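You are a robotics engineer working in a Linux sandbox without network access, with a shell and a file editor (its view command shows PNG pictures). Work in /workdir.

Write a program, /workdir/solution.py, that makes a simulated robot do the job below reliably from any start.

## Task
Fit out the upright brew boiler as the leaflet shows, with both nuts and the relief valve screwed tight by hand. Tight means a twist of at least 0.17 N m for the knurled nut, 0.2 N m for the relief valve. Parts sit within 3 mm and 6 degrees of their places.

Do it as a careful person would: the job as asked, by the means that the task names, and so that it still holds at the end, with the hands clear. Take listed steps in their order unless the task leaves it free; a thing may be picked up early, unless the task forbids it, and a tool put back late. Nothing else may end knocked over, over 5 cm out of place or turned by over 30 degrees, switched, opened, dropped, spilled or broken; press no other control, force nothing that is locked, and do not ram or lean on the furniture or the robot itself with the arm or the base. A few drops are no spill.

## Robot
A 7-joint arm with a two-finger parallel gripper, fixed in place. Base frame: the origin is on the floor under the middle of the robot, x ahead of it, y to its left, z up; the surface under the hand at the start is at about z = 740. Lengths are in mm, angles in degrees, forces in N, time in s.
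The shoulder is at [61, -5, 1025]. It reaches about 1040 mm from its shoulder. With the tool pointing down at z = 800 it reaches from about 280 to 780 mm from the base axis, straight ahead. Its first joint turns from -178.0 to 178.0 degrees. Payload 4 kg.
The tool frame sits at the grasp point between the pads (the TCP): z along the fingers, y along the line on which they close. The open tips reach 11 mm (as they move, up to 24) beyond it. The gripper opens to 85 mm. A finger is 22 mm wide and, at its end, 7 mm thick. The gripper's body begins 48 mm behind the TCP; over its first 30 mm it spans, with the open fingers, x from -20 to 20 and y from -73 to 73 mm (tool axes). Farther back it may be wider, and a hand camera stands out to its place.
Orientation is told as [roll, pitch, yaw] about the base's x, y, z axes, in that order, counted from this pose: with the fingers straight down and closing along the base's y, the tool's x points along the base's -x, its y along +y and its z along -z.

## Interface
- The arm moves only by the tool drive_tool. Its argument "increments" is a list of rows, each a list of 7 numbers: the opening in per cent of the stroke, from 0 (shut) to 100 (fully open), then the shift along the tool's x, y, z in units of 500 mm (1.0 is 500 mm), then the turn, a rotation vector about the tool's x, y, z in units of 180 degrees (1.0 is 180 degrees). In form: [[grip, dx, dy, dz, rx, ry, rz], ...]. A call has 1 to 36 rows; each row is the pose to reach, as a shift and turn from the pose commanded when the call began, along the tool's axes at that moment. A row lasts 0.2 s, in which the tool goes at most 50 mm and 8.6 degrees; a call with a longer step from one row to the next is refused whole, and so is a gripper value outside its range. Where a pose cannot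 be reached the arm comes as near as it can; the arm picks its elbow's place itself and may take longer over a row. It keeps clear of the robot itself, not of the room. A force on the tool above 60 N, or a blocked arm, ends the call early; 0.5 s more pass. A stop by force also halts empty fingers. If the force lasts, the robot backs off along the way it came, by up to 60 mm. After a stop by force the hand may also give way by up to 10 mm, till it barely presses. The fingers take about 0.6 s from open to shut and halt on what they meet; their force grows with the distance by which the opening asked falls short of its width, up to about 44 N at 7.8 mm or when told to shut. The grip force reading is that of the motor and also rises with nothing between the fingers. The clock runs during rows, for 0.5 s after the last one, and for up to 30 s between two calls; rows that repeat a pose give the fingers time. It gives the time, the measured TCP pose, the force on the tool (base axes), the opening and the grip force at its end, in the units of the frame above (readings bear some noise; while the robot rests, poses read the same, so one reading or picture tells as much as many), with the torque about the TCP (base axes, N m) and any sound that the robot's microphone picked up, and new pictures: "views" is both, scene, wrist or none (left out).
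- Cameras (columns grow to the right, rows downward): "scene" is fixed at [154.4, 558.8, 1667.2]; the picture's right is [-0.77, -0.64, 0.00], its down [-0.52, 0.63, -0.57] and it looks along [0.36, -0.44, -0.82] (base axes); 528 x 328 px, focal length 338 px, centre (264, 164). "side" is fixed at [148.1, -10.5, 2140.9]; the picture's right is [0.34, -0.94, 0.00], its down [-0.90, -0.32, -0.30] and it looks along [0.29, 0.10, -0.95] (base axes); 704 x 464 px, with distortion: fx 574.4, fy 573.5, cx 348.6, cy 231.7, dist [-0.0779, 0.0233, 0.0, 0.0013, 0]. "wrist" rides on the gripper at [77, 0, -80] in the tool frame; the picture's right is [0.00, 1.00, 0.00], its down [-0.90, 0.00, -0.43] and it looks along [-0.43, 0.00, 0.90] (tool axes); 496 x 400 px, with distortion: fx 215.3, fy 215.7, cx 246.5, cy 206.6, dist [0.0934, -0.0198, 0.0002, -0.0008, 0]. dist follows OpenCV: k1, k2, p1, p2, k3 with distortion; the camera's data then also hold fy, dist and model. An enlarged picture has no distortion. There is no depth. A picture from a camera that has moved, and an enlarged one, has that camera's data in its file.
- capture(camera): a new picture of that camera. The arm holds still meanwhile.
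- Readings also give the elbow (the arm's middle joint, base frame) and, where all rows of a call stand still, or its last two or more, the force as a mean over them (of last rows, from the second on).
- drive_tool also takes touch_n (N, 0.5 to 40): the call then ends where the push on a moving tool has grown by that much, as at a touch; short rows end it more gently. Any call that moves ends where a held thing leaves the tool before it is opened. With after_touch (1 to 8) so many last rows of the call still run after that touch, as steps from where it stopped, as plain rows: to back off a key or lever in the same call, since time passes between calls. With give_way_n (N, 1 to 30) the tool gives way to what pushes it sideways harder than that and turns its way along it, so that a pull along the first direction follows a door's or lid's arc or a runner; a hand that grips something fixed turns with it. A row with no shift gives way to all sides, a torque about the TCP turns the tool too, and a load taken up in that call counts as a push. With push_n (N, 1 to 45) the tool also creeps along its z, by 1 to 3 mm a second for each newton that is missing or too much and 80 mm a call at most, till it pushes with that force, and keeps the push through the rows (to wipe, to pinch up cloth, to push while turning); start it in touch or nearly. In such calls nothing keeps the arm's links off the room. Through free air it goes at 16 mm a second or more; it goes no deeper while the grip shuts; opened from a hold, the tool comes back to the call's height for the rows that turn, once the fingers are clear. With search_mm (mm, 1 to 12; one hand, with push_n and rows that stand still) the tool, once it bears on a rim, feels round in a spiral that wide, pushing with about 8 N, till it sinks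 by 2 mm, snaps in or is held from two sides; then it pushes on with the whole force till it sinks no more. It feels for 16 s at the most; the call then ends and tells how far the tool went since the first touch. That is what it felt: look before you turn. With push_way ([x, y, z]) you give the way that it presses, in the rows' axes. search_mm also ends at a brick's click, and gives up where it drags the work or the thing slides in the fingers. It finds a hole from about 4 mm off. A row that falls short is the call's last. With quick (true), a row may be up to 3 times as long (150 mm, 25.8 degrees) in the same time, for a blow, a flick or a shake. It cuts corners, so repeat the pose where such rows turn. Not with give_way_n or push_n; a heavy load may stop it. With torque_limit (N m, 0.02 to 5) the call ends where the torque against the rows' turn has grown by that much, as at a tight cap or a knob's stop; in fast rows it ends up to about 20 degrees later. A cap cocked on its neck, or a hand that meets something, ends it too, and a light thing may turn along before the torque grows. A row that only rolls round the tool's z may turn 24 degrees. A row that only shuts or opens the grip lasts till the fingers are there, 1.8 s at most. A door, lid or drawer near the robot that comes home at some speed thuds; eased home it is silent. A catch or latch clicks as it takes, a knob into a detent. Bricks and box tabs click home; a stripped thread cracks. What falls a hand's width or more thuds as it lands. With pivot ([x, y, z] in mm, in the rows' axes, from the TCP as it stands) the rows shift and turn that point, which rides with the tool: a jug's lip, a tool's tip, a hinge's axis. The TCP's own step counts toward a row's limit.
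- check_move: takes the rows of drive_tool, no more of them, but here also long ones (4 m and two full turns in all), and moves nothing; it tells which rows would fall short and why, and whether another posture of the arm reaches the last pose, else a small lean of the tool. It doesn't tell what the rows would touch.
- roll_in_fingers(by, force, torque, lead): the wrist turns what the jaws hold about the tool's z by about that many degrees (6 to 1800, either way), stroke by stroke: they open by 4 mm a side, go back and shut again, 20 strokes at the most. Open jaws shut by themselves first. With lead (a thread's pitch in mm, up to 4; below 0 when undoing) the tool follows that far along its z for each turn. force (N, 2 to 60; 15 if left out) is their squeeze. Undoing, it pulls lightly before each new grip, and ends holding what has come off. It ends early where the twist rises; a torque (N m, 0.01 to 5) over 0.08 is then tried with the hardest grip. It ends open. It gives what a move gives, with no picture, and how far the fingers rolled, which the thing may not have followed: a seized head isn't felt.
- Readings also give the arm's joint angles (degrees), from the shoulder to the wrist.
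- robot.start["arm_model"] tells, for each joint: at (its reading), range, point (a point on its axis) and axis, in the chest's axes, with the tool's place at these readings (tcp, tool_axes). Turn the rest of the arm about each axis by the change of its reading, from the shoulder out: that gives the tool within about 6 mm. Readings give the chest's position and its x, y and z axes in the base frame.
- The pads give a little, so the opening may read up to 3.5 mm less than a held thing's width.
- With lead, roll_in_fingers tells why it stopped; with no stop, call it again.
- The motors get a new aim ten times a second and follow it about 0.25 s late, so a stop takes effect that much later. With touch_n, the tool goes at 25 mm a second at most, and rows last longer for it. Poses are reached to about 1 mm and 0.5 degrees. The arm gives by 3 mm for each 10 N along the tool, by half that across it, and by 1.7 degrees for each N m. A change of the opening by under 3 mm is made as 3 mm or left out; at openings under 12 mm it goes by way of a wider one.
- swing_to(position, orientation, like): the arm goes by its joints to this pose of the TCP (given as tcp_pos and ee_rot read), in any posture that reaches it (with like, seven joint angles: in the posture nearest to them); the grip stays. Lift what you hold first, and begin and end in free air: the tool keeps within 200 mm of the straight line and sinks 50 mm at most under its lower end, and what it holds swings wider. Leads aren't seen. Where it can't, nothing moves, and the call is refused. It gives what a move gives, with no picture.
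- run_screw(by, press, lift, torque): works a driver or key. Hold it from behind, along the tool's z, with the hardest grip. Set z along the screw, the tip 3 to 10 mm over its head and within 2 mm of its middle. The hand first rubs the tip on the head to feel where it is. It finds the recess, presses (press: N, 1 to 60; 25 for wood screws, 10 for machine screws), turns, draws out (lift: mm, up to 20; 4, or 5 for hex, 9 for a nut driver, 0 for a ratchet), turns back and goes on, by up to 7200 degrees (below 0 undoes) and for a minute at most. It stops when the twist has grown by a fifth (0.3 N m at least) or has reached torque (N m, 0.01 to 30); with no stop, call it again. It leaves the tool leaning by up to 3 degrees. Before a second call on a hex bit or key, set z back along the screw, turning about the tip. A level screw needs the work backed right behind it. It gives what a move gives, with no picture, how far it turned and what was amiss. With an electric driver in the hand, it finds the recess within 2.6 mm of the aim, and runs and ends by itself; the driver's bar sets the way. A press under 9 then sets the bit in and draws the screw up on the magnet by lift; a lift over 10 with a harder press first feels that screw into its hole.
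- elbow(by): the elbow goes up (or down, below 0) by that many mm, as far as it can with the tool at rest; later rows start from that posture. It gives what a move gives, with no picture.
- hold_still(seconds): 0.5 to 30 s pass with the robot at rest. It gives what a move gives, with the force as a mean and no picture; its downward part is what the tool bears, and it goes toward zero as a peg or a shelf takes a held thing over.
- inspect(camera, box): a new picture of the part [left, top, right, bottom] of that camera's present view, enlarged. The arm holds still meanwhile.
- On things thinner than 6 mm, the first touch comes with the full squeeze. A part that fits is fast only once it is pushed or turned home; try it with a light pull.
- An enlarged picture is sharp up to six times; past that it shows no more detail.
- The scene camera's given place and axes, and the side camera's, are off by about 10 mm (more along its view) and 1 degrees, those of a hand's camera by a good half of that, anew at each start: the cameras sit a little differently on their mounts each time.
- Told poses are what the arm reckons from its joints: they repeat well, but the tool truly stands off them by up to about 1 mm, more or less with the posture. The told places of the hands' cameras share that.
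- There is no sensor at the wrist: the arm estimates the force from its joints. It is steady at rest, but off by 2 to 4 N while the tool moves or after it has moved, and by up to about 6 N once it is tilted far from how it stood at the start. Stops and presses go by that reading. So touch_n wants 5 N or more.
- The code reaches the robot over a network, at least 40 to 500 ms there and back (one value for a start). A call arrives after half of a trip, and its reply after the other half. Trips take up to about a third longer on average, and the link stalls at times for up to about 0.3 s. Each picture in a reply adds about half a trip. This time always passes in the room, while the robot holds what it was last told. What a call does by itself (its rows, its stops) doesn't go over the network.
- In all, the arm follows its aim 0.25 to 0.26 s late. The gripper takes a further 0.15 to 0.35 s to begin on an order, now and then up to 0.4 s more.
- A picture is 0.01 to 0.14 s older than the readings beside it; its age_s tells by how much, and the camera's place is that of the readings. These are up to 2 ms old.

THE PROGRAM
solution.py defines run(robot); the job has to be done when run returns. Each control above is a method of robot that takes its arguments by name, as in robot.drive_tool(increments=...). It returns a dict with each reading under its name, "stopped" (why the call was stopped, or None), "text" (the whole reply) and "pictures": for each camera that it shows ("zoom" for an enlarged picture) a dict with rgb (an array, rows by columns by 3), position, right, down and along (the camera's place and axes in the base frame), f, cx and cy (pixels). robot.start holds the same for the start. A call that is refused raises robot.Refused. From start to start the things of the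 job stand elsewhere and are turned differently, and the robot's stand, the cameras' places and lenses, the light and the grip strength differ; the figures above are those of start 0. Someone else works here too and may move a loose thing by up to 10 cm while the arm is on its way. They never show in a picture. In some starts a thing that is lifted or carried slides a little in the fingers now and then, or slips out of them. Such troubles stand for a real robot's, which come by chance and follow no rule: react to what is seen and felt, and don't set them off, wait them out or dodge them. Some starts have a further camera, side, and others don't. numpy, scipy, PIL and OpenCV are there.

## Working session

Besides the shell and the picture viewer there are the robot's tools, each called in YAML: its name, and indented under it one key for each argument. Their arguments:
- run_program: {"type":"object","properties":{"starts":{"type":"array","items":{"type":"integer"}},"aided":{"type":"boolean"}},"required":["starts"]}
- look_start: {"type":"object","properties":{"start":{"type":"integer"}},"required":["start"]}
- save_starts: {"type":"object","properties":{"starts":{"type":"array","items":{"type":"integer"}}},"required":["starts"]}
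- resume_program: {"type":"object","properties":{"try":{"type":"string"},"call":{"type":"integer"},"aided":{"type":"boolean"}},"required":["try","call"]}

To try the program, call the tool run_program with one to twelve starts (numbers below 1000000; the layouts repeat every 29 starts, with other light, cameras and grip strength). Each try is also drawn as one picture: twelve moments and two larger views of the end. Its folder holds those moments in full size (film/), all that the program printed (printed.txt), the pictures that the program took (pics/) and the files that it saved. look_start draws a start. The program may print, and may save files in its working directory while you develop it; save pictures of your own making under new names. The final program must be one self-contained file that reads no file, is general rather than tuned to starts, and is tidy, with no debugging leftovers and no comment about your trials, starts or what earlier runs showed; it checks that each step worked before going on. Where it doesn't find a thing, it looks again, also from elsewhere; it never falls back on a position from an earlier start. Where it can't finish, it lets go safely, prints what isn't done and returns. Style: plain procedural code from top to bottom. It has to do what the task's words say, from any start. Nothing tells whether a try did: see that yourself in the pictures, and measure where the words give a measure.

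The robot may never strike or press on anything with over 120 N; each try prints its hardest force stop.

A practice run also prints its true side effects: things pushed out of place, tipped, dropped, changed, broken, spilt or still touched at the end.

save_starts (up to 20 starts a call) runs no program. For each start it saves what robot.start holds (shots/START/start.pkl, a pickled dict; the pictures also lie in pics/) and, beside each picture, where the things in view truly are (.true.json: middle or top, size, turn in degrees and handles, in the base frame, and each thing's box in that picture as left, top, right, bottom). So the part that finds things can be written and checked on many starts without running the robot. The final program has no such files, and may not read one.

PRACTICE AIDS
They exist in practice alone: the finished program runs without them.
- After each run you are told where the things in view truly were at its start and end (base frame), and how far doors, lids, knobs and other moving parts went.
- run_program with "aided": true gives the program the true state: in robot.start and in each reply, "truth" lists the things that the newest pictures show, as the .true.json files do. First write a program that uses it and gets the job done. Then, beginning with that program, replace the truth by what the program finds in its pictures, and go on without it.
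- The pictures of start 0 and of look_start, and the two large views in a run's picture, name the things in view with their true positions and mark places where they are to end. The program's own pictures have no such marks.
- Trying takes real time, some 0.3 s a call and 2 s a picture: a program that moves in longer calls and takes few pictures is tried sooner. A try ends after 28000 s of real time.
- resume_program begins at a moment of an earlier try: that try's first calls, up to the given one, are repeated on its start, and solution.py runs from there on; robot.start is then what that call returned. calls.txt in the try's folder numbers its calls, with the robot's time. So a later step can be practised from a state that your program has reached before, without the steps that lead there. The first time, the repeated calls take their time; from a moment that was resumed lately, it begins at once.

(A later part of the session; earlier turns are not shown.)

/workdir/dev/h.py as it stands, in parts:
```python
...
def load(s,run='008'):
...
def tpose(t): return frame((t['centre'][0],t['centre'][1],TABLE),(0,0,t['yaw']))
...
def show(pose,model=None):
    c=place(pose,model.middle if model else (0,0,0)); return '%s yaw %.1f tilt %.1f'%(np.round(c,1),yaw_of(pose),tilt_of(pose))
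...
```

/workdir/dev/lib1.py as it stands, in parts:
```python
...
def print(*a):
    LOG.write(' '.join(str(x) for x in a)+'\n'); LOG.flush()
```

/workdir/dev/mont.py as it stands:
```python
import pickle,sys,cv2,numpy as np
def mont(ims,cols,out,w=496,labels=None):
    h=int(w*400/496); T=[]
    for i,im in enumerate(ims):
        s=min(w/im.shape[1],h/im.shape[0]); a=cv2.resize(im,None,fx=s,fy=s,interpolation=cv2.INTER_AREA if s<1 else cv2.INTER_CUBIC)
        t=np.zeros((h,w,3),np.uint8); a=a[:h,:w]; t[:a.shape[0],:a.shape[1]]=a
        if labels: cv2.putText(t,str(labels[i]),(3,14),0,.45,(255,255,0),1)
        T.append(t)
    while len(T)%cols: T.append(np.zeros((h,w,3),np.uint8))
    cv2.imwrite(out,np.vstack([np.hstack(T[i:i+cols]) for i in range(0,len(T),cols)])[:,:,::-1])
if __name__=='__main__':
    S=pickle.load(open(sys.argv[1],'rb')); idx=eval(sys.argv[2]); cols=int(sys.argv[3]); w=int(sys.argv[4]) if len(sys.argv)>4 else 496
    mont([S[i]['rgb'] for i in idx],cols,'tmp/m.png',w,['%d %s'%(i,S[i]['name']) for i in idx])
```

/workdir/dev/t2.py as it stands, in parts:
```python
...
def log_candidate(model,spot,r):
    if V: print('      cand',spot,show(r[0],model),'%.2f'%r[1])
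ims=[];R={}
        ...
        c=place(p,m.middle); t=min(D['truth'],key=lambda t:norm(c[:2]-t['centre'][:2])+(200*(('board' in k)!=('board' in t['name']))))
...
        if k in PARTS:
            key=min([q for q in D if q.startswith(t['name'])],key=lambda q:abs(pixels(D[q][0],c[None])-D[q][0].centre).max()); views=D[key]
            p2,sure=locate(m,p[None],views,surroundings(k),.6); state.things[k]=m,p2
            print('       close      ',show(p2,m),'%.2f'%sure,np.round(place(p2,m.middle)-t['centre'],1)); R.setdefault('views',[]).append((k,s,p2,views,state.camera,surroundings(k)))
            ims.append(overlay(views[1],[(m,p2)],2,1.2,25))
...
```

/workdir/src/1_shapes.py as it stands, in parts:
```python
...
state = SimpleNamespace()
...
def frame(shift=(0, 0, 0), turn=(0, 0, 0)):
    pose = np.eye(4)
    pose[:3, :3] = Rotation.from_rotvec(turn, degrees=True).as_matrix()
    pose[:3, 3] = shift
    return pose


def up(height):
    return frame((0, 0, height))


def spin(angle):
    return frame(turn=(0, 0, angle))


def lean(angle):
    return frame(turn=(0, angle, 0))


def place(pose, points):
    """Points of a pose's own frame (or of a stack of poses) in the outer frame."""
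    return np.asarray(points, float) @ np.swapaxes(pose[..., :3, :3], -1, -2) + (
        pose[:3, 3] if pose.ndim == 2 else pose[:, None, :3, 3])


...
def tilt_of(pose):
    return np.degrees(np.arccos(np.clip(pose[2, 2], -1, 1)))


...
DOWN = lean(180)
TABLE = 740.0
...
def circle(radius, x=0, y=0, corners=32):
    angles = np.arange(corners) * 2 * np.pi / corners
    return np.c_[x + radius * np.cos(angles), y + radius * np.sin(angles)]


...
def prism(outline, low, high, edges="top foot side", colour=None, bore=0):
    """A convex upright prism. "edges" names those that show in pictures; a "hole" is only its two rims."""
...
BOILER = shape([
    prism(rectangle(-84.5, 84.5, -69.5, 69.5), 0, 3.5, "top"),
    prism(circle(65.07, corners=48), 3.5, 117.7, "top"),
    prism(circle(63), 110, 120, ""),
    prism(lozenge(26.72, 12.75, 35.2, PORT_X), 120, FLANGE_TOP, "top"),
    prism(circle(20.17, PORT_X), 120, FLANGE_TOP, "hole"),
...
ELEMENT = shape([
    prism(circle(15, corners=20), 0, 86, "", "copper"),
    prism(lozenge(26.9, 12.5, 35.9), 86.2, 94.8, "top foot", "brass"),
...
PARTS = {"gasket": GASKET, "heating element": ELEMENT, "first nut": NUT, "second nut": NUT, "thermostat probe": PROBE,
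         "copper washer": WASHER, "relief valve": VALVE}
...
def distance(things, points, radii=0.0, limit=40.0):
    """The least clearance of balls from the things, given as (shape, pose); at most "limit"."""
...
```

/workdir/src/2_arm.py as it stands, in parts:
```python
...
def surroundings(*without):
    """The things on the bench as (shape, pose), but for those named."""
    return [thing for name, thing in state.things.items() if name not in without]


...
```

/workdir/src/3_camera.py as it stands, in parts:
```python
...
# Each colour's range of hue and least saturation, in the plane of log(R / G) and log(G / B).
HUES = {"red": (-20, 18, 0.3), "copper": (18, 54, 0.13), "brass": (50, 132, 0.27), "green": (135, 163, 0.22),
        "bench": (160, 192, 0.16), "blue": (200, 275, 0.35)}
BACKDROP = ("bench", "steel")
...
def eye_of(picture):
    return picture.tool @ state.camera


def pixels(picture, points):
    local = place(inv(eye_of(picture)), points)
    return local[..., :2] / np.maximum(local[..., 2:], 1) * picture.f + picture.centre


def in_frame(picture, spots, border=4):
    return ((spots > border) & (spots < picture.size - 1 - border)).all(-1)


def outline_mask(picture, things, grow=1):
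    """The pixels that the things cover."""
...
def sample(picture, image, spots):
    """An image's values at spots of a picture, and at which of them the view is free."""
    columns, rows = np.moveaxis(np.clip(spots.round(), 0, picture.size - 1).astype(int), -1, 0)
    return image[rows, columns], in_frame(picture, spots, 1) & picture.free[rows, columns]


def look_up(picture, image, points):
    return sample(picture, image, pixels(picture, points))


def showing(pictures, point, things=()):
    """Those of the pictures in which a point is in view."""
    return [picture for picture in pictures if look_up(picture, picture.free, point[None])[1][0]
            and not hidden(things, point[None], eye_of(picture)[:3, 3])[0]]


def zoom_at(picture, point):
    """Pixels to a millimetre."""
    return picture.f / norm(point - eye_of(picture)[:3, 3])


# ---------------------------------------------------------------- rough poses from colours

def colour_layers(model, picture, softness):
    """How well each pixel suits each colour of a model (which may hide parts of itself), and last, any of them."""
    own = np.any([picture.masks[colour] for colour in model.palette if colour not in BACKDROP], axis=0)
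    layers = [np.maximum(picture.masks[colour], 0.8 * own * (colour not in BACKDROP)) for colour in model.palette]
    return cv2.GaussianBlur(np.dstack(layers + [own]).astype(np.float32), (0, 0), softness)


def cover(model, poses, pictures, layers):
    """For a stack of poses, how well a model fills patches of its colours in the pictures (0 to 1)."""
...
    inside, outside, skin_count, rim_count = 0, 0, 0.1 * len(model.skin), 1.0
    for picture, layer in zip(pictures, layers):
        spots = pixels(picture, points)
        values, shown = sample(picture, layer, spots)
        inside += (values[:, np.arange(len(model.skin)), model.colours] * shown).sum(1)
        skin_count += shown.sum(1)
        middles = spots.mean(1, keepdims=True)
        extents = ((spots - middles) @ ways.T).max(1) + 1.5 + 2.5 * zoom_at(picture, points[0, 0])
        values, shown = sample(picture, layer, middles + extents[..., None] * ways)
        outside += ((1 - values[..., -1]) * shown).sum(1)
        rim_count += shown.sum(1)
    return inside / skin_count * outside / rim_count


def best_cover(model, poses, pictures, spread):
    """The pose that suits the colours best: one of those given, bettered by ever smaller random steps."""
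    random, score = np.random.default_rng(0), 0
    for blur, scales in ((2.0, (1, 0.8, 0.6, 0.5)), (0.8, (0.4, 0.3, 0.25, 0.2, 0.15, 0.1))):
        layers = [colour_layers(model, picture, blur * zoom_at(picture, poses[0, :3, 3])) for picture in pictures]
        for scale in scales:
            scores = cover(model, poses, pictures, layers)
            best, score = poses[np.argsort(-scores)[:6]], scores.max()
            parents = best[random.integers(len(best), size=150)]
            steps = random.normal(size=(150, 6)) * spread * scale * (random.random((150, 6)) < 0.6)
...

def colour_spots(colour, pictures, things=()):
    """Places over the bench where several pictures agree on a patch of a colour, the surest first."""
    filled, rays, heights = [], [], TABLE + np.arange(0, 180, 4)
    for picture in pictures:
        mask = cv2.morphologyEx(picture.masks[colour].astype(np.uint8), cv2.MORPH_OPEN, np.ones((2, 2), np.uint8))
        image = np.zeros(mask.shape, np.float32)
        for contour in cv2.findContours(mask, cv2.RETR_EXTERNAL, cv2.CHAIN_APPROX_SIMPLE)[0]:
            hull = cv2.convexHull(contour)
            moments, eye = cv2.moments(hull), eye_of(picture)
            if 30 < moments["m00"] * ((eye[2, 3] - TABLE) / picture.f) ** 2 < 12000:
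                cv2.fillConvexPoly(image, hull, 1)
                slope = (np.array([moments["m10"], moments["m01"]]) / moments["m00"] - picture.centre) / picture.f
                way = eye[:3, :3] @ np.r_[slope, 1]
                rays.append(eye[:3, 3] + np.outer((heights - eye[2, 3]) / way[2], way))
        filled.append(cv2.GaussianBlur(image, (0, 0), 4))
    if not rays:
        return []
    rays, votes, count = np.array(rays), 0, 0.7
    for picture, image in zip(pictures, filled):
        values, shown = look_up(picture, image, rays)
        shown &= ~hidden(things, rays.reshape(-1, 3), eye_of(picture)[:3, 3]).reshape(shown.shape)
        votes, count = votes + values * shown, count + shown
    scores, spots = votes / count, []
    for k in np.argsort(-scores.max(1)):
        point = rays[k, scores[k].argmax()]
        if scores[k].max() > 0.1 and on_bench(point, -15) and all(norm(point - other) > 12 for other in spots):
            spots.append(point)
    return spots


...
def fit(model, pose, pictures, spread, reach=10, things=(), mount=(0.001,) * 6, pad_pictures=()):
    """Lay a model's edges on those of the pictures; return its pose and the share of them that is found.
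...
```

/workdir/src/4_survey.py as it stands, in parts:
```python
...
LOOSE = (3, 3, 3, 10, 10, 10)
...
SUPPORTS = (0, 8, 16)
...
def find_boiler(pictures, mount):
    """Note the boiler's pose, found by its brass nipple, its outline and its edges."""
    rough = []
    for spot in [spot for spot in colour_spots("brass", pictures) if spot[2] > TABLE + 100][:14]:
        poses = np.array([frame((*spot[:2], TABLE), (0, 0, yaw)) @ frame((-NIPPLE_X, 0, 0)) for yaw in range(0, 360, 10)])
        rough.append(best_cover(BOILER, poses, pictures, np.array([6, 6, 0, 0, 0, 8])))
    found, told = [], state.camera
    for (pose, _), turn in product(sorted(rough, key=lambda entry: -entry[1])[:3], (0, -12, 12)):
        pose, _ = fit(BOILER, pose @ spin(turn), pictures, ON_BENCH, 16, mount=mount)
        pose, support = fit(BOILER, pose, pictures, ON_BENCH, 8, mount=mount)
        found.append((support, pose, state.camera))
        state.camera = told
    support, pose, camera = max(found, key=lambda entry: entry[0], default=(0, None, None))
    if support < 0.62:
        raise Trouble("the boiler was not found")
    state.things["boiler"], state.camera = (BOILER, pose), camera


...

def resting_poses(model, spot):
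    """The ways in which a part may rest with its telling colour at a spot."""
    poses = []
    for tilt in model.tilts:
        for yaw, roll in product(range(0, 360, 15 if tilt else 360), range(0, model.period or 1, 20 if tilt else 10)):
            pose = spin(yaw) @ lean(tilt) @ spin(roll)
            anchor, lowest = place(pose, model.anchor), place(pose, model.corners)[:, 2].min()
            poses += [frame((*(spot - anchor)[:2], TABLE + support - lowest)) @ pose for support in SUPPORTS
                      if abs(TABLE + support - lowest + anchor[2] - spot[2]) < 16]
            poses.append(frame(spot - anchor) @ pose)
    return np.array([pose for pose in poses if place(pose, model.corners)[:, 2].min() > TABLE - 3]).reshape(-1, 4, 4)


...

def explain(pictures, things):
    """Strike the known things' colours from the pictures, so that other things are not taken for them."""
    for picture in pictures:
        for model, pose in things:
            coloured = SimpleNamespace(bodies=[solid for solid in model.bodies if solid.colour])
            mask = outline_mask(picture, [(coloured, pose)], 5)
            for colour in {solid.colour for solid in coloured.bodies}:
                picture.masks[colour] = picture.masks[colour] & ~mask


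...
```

View /workdir/tmp/m.png

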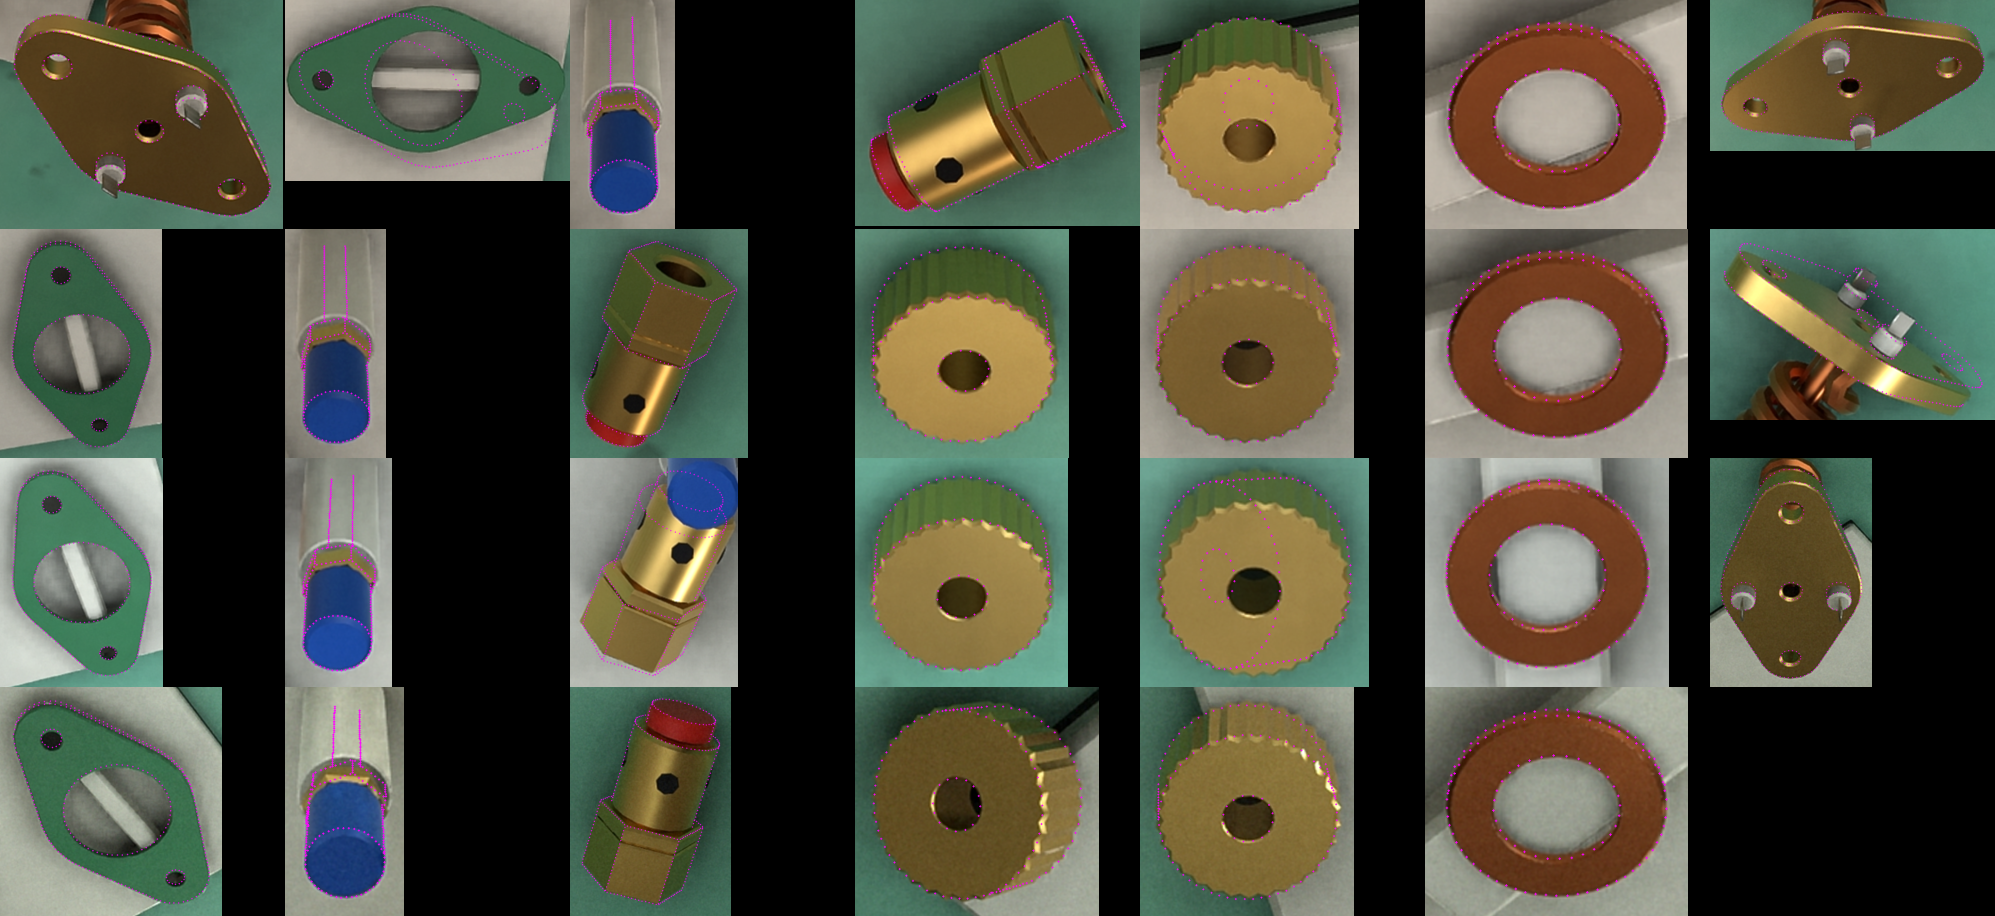

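```bash
cd /workdir; cat > dev/t5.py <<'E'
exec(open('/workdir/dev/h.py').read())
R=pickle.load(open('tmp/R.pkl','rb'))
for s in (1,2,9,14):
    D=load(s); state.camera=R[s][0]; t=[t for t in D['truth'] if 'gasket' in t['name']][0]; G=tpose(t)@up(16); print(s,state.cast)
    for p in D['sweep']+[v for k in D if 'gasket' in k for v in D[k]]:
        v,ok=look_up(p,p.tint-state.cast,place(G,[(0,27,2),(0,-27,2),(12,24,2),(-12,24,2),(12,-24,2),(-12,-24,2)]))
        b=(p.tint-state.cast)[p.masks['bench']]; hb=np.degrees(np.arctan2(b[:,1],b[:,0]))%360
        if ok.any(): m=np.median(v[ok],0); print('   gasket hue %.0f sat %.2f | bench'%(np.degrees(np.arctan2(m[1],m[0])),norm(m)),np.percentile(hb,[2,50,98]).round(),np.percentile(norm(b,axis=1),[2,50,98]))
D=load(9); mont([p.rgb.astype(np.uint8) for k in D if 'element' in k for p in D[k]],2,'tmp/m.png',700)
E
python3 dev/t5.py
```

```text
1 [0.04 0.08]
   gasket hue 157 sat 0.51 | bench [165. 170. 174.] [0.25 0.37 0.45]
   gasket hue 158 sat 0.46 | bench [168. 171. 174.] [0.25 0.34 0.45]
   gasket hue 158 sat 0.42 | bench [167. 170. 174.] [0.27 0.38 0.46]
   gasket hue 156 sat 0.60 | bench [167. 170. 173.] [0.3  0.38 0.46]
   gasket hue 157 sat 0.59 | bench [168. 171. 173.] [0.3  0.34 0.46]
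2 [0.01 0.08]
   gasket hue 157 sat 0.51 | bench [166. 170. 175.] [0.25 0.39 0.48]
   gasket hue 158 sat 0.45 | bench [168. 171. 175.] [0.26 0.36 0.47]
   gasket hue 159 sat 0.41 | bench [168. 170. 175.] [0.25 0.37 0.46]
   gasket hue 157 sat 0.59 | bench [168. 170. 173.] [0.3  0.37 0.47]
   gasket hue 157 sat 0.63 | bench [168. 170. 172.] [0.33 0.41 0.49]
9 [-0.    0.03]
   gasket hue 157 sat 0.57 | bench [164. 170. 172.] [0.27 0.4  0.49]
   gasket hue 157 sat 0.65 | bench [167. 170. 171.] [0.29 0.37 0.49]
   gasket hue 157 sat 0.60 | bench [168. 170. 172.] [0.26 0.35 0.47]
   gasket hue 157 sat 0.56 | bench [167. 170. 172.] [0.26 0.36 0.48]
   gasket hue 157 sat 0.63 | bench [167. 169. 172.] [0.3  0.42 0.51]
   gasket hue 157 sat 0.65 | bench [167. 170. 171.] [0.33 0.43 0.49]
14 [-0.03  0.1 ]
   gasket hue 157 sat 0.52 | bench [166. 170. 175.] [0.27 0.38 0.48]
   gasket hue 158 sat 0.46 | bench [167. 171. 175.] [0.27 0.36 0.48]
   gasket hue 159 sat 0.43 | bench [167. 171. 175.] [0.26 0.36 0.47]
   gasket hue 157 sat 0.59 | bench [167. 171. 173.] [0.32 0.36 0.43]
   gasket hue 158 sat 0.59 | bench [167. 170. 173.] [0.32 0.39 0.45]
```

View /workdir/tmp/m.png

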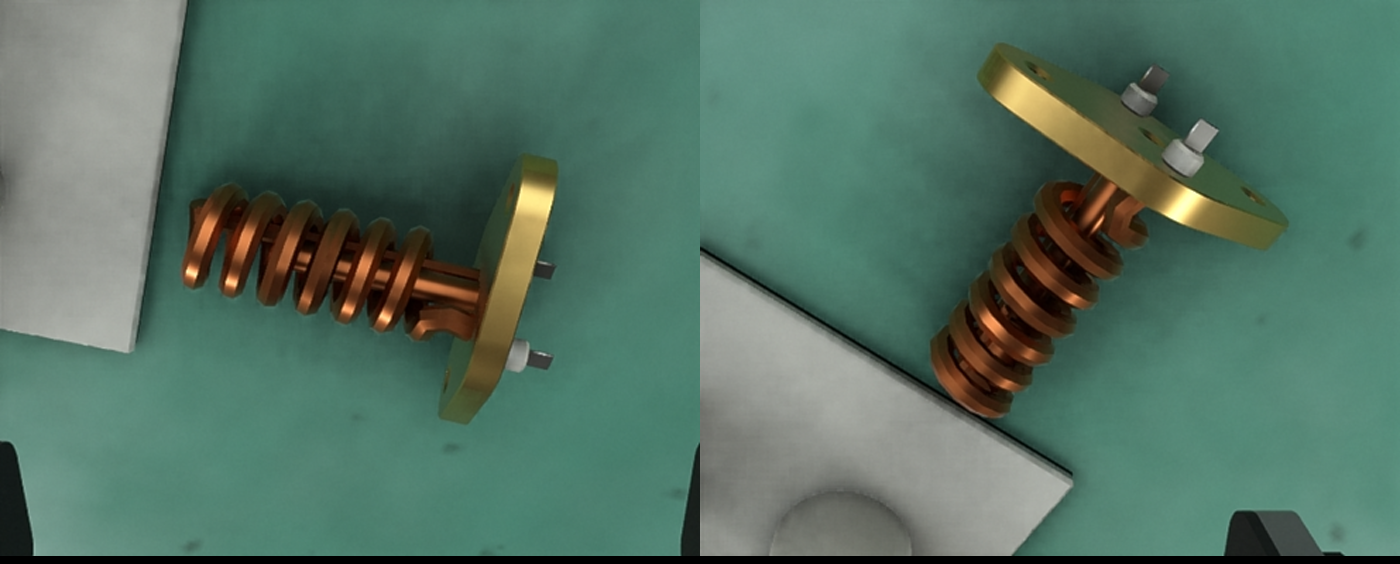

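```bash
cd /workdir; python3 - <<'E'
s=open('src/3_camera.py').read()
old=s[s.index('def showing('):s.index('def colour_spots(')]
new='''def zoom_at(picture, point):
    """Pixels to a millimetre."""
    return picture.f / norm(point - eye_of(picture)[:3, 3])


# ---------------------------------------------------------------- rough poses from colours

def views_of(model, point, pictures, things=()):
    """The pictures that show a point, made ready to look for a model there.

    What stands in front is masked. Blurred layers tell how well each pixel suits each of the model's colours
    (it may hide parts of itself) and, last, any of them.
    """
    views = []
    for picture in pictures:
        zoom = zoom_at(picture, point)
        if not in_frame(picture, pixels(picture, point), 0):
            continue
        own = np.any([picture.masks[colour] for colour in model.palette if colour not in BACKDROP], axis=0)
        own = cv2.morphologyEx(own.astype(np.uint8), cv2.MORPH_CLOSE, np.ones((2 * int(2 * zoom) + 1,) * 2, np.uint8))
        layers = np.dstack([np.maximum(picture.masks[colour], 0.8 * own * (colour not in BACKDROP))
                            for colour in model.palette] + [own]).astype(np.float32)
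        in_front = [(SimpleNamespace(bodies=[solid]), pose) for other, pose in things for solid in other.bodies
                    if pose[2, 3] + solid.high > point[2] + 10 and zoom_at(picture, place(pose, solid.middle)) > zoom]
        view = SimpleNamespace(**vars(picture), layers=[cv2.GaussianBlur(layers, (0, 0), blur * zoom) for blur in (2, 0.8)])
        view.free = picture.free & ~outline_mask(picture, in_front)
        views.append(view)
    return views


def cover(model, poses, views, sharp):
    """For a stack of poses, how well a model fills patches of its colours in the views (0 to 1)."""
    points, ways = place(poses, model.skin), circle(1, corners=16)
    inside, outside = np.zeros((2, len(poses)))
    skin_count, rim_count = 0.1 * len(model.skin), 1.0
    for view in views:
        spots = pixels(view, points)
        values, shown = sample(view, view.layers[sharp], spots)
        inside += (values[:, np.arange(len(model.skin)), model.colours] * shown).sum(1)
        skin_count += shown.sum(1)
        middles = spots.mean(1, keepdims=True)
        extents = ((spots - middles) @ ways.T).max(1) + 1.5 + 2.5 * zoom_at(view, points[0, 0])
        values, shown = sample(view, view.layers[sharp], middles + extents[..., None] * ways)
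        outside += ((1 - values[..., -1]) * shown).sum(1)
        rim_count += shown.sum(1)
    return inside / skin_count * outside / rim_count


def best_cover(model, poses, views, spread):
    """The pose that suits the colours best: one of those given, bettered by ever smaller random steps."""
    random, score = np.random.default_rng(0), 0
    for scale in (1, 0.8, 0.6, 0.5, 0.4, 0.3, 0.2, 0.15, 0.1):
        scores = cover(model, poses, views, scale < 0.5)
        best, score = poses[np.argsort(-scores)[:6]], scores.max()
        parents = best[random.integers(len(best), size=120)]
        steps = random.normal(size=(120, 6)) * spread * scale * (random.random((120, 6)) < 0.6)
        children = parents.copy()
        children[:, :3, :3] = Rotation.from_rotvec(steps[:, 3:], degrees=True).as_matrix() @ parents[:, :3, :3]
        children[:, :3, 3] += steps[:, :3] + (parents - children)[:, :3, :3] @ model.middle
        poses = np.r_[best, children]
    return poses[0], score


'''
s=s.replace(old,new).replace('"green": (135, 163, 0.22)','"green": (135, 162.5, 0.22)').replace('"bench": (160, 192','"bench": (162.5, 192')
open('src/3_camera.py','w').write(s)
s=open('src/4_survey.py').read()
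s=s.replace("best_cover(BOILER, poses, pictures, np.array([6, 6, 0, 0, 0, 8]))","best_cover(BOILER, poses, views_of(BOILER, spot, pictures), np.array([6, 6, 0, 0, 0, 8]))")
old=s[s.index('def resting_poses('):s.index('def explain(')]
new='''def resting_poses(model, spot, tilt):
    """The ways in which a part may rest at a tilt with its telling colour at a spot."""
    poses = []
    for yaw, roll in product(range(0, 360, 15 if tilt else 360), range(0, model.period or 1, 20 if tilt else 10)):
        pose = spin(yaw) @ lean(tilt) @ spin(roll)
        anchor, lowest = place(pose, model.anchor), place(pose, model.corners)[:, 2].min()
        levels = [TABLE + support - lowest for support in SUPPORTS if abs(TABLE + support - lowest + anchor[2] - spot[2]) < 20]
        poses += [frame((*(spot - anchor)[:2], z)) @ pose for z in levels + [max(spot[2] - anchor[2], TABLE - lowest)]]
    return np.array(poses)


def footing(model, pose, things):
    """1 for a part that rests on something; less if it would float or be sunk in the bench."""
    points = place(pose, model.corners)
    lowest = points[:, 2].min() - TABLE
    return np.exp(-(max(distance(things, points, 0, lowest) - 3, -lowest - 3, 0) / 6) ** 2)


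def locate(model, spots, pictures, things, guess=None):
    """The likeliest pose of a part at one of the spots, or near a guess, and how sure it is (0 to 1)."""
    trials, found = [], []
    for spot in spots:
        views = views_of(model, spot, pictures, things)
        groups = [resting_poses(model, spot, tilt) for tilt in model.tilts] + ([] if guess is None else [guess[None]])
        trials += [(cover(model, poses, views, False).max(), poses, views) for poses in groups if len(views) > 1]
    for _, poses, views in sorted(trials, key=lambda trial: -trial[0])[:7]:
        rough, _ = best_cover(model, poses, views, np.array([3, 3, 3, 3, 3, 6]))
        pose, support = fit(model, rough, views, LOOSE, round(2 + 2 * max(zoom_at(view, rough[:3, 3]) for view in views)), things)
        if model.reversible and tilt_of(pose) > 90:
            pose = pose @ frame(model.middle) @ DOWN @ frame(-model.middle)
        sure = cover(model, pose[None], views, True)[0] * (0.3 + 0.7 * support) * footing(model, pose, things)
        found.append((pose, sure * (1 if tilt_of(pose) < 8 else 0.92)))
        log_candidate(model, (cover(model, pose[None], views, True)[0], support), found[-1])
    return max(found, key=lambda entry: entry[1], default=(None, 0))


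def find_part(model, pictures):
    """The likeliest pose of a part among what the known things leave unexplained, or None."""
    others = [thing for name, thing in state.things.items() if name.startswith(("leaflet", "bin"))]
    spots = [spot for spot in colour_spots(model.colour, pictures, surroundings())
             if distance(others, np.linspace((*spot[:2], TABLE), (*spot[:2], TABLE + 270), 28)) > 12]
    pose, sure = locate(model, spots[:12], pictures, surroundings())
    return pose if sure > 0.3 else None


'''
s=s.replace(old,new)
open('src/4_survey.py','w').write(s)
s=open('src/1_shapes.py').read()
s=s.replace('''    prism(circle(15, corners=20), 0, 86, "", "copper"),''','''    prism(circle(15, corners=20), 0, 70, "", "copper"),
    prism(circle(12, corners=12), 70, 86, ""),''')
open('src/1_shapes.py','w').write(s)
s=open('dev/t2.py').read()
s=s.replace("locate(m,p[None],views,surroundings(k),.6)","locate(m,[place(p,m.anchor)],views,surroundings(k),p)").replace("print('      cand',spot,","print('      cand',np.round(spot,2),")
s=s.replace("        if k in PARTS: print('  %-17s'%k,show(p,m),len(m.solids) if 'board' in k else '','|',t['name'][-7:],np.round(c-t['centre'],1),t['yaw'],t['tilt'])","        if k in PARTS: print('  %-8s'%k[-8:],t['name'][-5:],t['tilt'],np.round(c-t['centre'],1),'%.0f'%tilt_of(p),end='')")
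s=s.replace("print('       close      ',show(p2,m),'%.2f'%sure,","print('  | %.1f'%tilt_of(p2),'%.2f'%sure,")
open('dev/t2.py','w').write(s)
E
python3 dev/t2.py
```

```text
1 [-2.04 -0.41 -9.26  1.09 -0.48  0.21] times 3.9 2.9 7.2
   element ement 0 [-0.5  0.4  2.2] 1  | 1.6 0.63 [-0.7  0.7  3.2]
  gasket   asket 0 [-3.6 -6.9 16.5] 25  | 0.2 0.76 [ 0.1 -0.1 -0. ]
  at probe probe 0 [ 1.6  0.9 -2.2] 3  | 0.5 0.70 [ 0.1  0.8 -0.9]
  ef valve valve 93 [-0.  -0.2 -1. ] 91  | 89.6 0.57 [-0.1 -0.1 -0.7]
  irst nut d nut 0 [-0.2  0.2 -2.1] 2  | 1.7 0.63 [-0.2  0.2 -0.6]
  r washer asher 0 [ 0.6  0.2 -1.7] 6  | 1.1 0.77 [-0.2  0.3 -0.4]
2 [-1.67 -3.12  0.78 -0.44  0.04  0.38] times 2.7 2.8 7.2
   element ement 0 [-0.8 -1.5  3. ] 1  | 0.1 0.60 [-0.2 -0.6  3.6]
  gasket   asket 0 [-0.2 -1.4  0. ] 2  | 0.4 0.76 [ 0.1 -0.6  0.1]
  at probe probe 0 [ 1.1  1.4 -0.6] 3  | 0.3 0.67 [ 0.2 -0.2 -1.5]
  ef valve valve 93 [ 0.2 -0.5 -1.2] 94  | 92.8 0.57 [ 0.2 -0.7 -0.6]
  irst nut d nut 0 [-0.4 -0.5 -1.5] 2  | 2.6 0.61 [ 0.1 -0.7 -0.8]
  cond nut d nut 0 [-0.3 -1.2 -1.6] 2  | 2.6 0.63 [ 0.1 -0.4  0.1]
  r washer asher 0 [ 0.3 -1.1 -0.7] 6  | 0.9 0.75 [ 0.5 -0.7 -0.7]
9 [ 2.05  2.96 -9.53  0.09 -0.57  0.1 ] times 3.3 2.8 8.0
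   element ement 83 [ 2.8  0.6 -0.3] 82  | 82.7 0.52 [ 3.1  0.2 -0.3]
  gasket   asket 0 [ 1.2  0.3 -1. ] 1  | 0.8 0.79 [0.4 0.  0.4]
  at probe probe 0 [2.1 0.6 1.6] 6  | 0.3 0.56 [ 0.4 -0.4 -1.4]
  ef valve valve 93 [ 0.2 -0.2 -0.9] 92  | 93.2 0.62 [ 0.3 -0.3 -0.5]
  irst nut d nut 0 [ 0.5  0.  -1. ] 3  | 0.8 0.63 [ 0.4  0.6 -0. ]
  cond nut d nut 0 [ 0.5  0.  -2.3] 2  | 2.1 0.63 [ 0.2  0.2 -0.5]
  r washer asher 0 [-0.3  0.3 -0.9] 5  | 1.0 0.75 [ 0.   0.5 -0.4]
14 [-0.58 -1.43 -2.05  0.37 -0.51 -0.15] times 1.3 2.7 8.3
   element ement 0 [1.  0.2 2.9] 0  | 0.3 0.63 [1.6 0.4 4.1]
  gasket   asket 0 [ 1.2  0.9 -0.9] 3  | 2.2 0.66 [0.8 0.  0.5]
  at probe probe 0 [4.8 0.  1.9] 7  | 1.1 0.65 [ 1.3 -0.1  0.2]
  ef valve valve 93 [ 0.3  0.5 -1.9] 94  | 93.7 0.59 [1.  0.5 0.3]
  irst nut d nut 37 [ 1.8  1.4 -0.2] 44  | 38.9 0.58 [1.8 1.4 0.8]
  cond nut d nut 0 [ 1.5  0.5 -0.5] 3  | 3.1 0.60 [1.4 1.3 0.4]
  r washer asher 0 [1.1 1.  0.3] 5  | 0.6 0.76 [0.8 0.4 1. ]
```

```bash
cd /workdir; grep -n "def screw" -A32 dev/m0.py | head -70; tail -5 runs/007_start0/calls.txt; grep -i "torque\|Tz" runs/007_start0/printed.txt | tail -8 | cut -c1-220
```

```text
36:def screw(xy,z,yaws,w,name,pitch,tilt=0,n=14,lim=.3):
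37-    for k in range(n):
38-        def P(y,z): return at([*xy,z-tip(w)+8],y,tilt)@frame((0,0,8-tip(w)))
39-        m=int(np.ceil(abs(yaws[1]-yaws[0])/(20 if tilt==0 else 8)))
40-        ys=np.linspace(yaws[0],yaws[1],m+1)
41-        y0=(S.r['ee_rot'][2]-yaws[1]+20)%360+yaws[1]-20
42-        back=np.linspace(y0,yaws[0],max(2,int(abs(y0-yaws[0])/(20 if tilt==0 else 8))+2))[1:]
43-        drive([P(y,z) for y in back]); grip(w-3)
44-        r=drive([P(y,z-pitch*(yaws[0]-y)/360) for y in ys[1:]],torque_limit=lim); err('stroke')
45-        z-=pitch*(yaws[0]-yaws[1])/360
46-        if r['stopped']: break
47-        grip(w+9)
48-    zoom(name,[*xy,z-15],30); tr(name)
49-    grip(w+9); err('open'); drive([P(y,z) for y in np.linspace(S.r['ee_rot'][2],S.r['ee_rot'][2]+30,5)[1:]]) if False else None
50-    for lim in (.5,.9):
51-        grip(0); err('hard'); C=S.cmd.copy(); c=frame([*xy,0])
52-        drive([c@frame(turn=(0,0,-3*i))@inv(c)@C for i in range(1,13)],torque_limit=lim); err('tight %.1f'%lim); zoom(name,[*xy,z-15],30); tr(name); grip(w+9); err('open'); line(C)
53-def run(robot):
54-    setup(robot); S.cmd=tool(); S.grip=44
55-    B=np.array([587.64,161.75]); by=20.82
56-    def on(x,y,z): return np.r_[B+(rz(by)@[x,y,0])[:2],z]
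57-    over([500,250],200); over([392.8,314],-60); grip(38); line(at([392.8,314,780],-60)); err('hover')
58-    for d in ([.5,0,0],[.5,0,0],[0,.5,0],[0,.5,0],[-1,-1,0],[0,0,-5],[0,0,-5]):
59-        line(frame(d)@S.cmd); err(str(d))
60-    line(S.cmd,hold=3); err('hold'); line(at([392.8,314,765.8],-60)); err('at'); grip(0); err('shut')
61-    q=on(-22,-36,893+2+tip(25)); over(q,by-90); line(at(q+[0,0,4],by-90)); err('over')
62-    line(at(q-[0,0,14],by-90),step=2,touch_n=5); err('touch')
63-    screw(q[:2],S.cmd[2,3],(-20,-190),25,'knurled nut',1.0)
64-    over([627.9,-14.4],-100); grip(26); line(at([627.9,-14.4,809+24],-100)); grip(0); err('probe')
65-    G=frame((0,0,70))@S.cmd; line(G,step=10); err('lift'); zoom('probe',G[:3,3]-[0,0,35],40); zoom('probe',G[:3,3]-[0,0,35],50,'scene')
66-    q=on(-22,0,878+49+8+24); over(q,by,980); line(at(q+[0,0,5],by)); err('over')
67-    line(at(q-[0,0,55],by),step=3,touch_n=6); err('touch'); zoom('probe in',q-[0,0,60],40); tr('thermostat probe')
68-    line(frame((0,0,-12))@S.cmd,step=1,touch_n=20); err('push'); zoom('probe in',q-[0,0,60],40); tr('thermostat probe')
199 500.6 s inspect
200 503.4 s drive_tool
201 504.7 s drive_tool
202 505.7 s drive_tool
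203 505.9 s inspect
```

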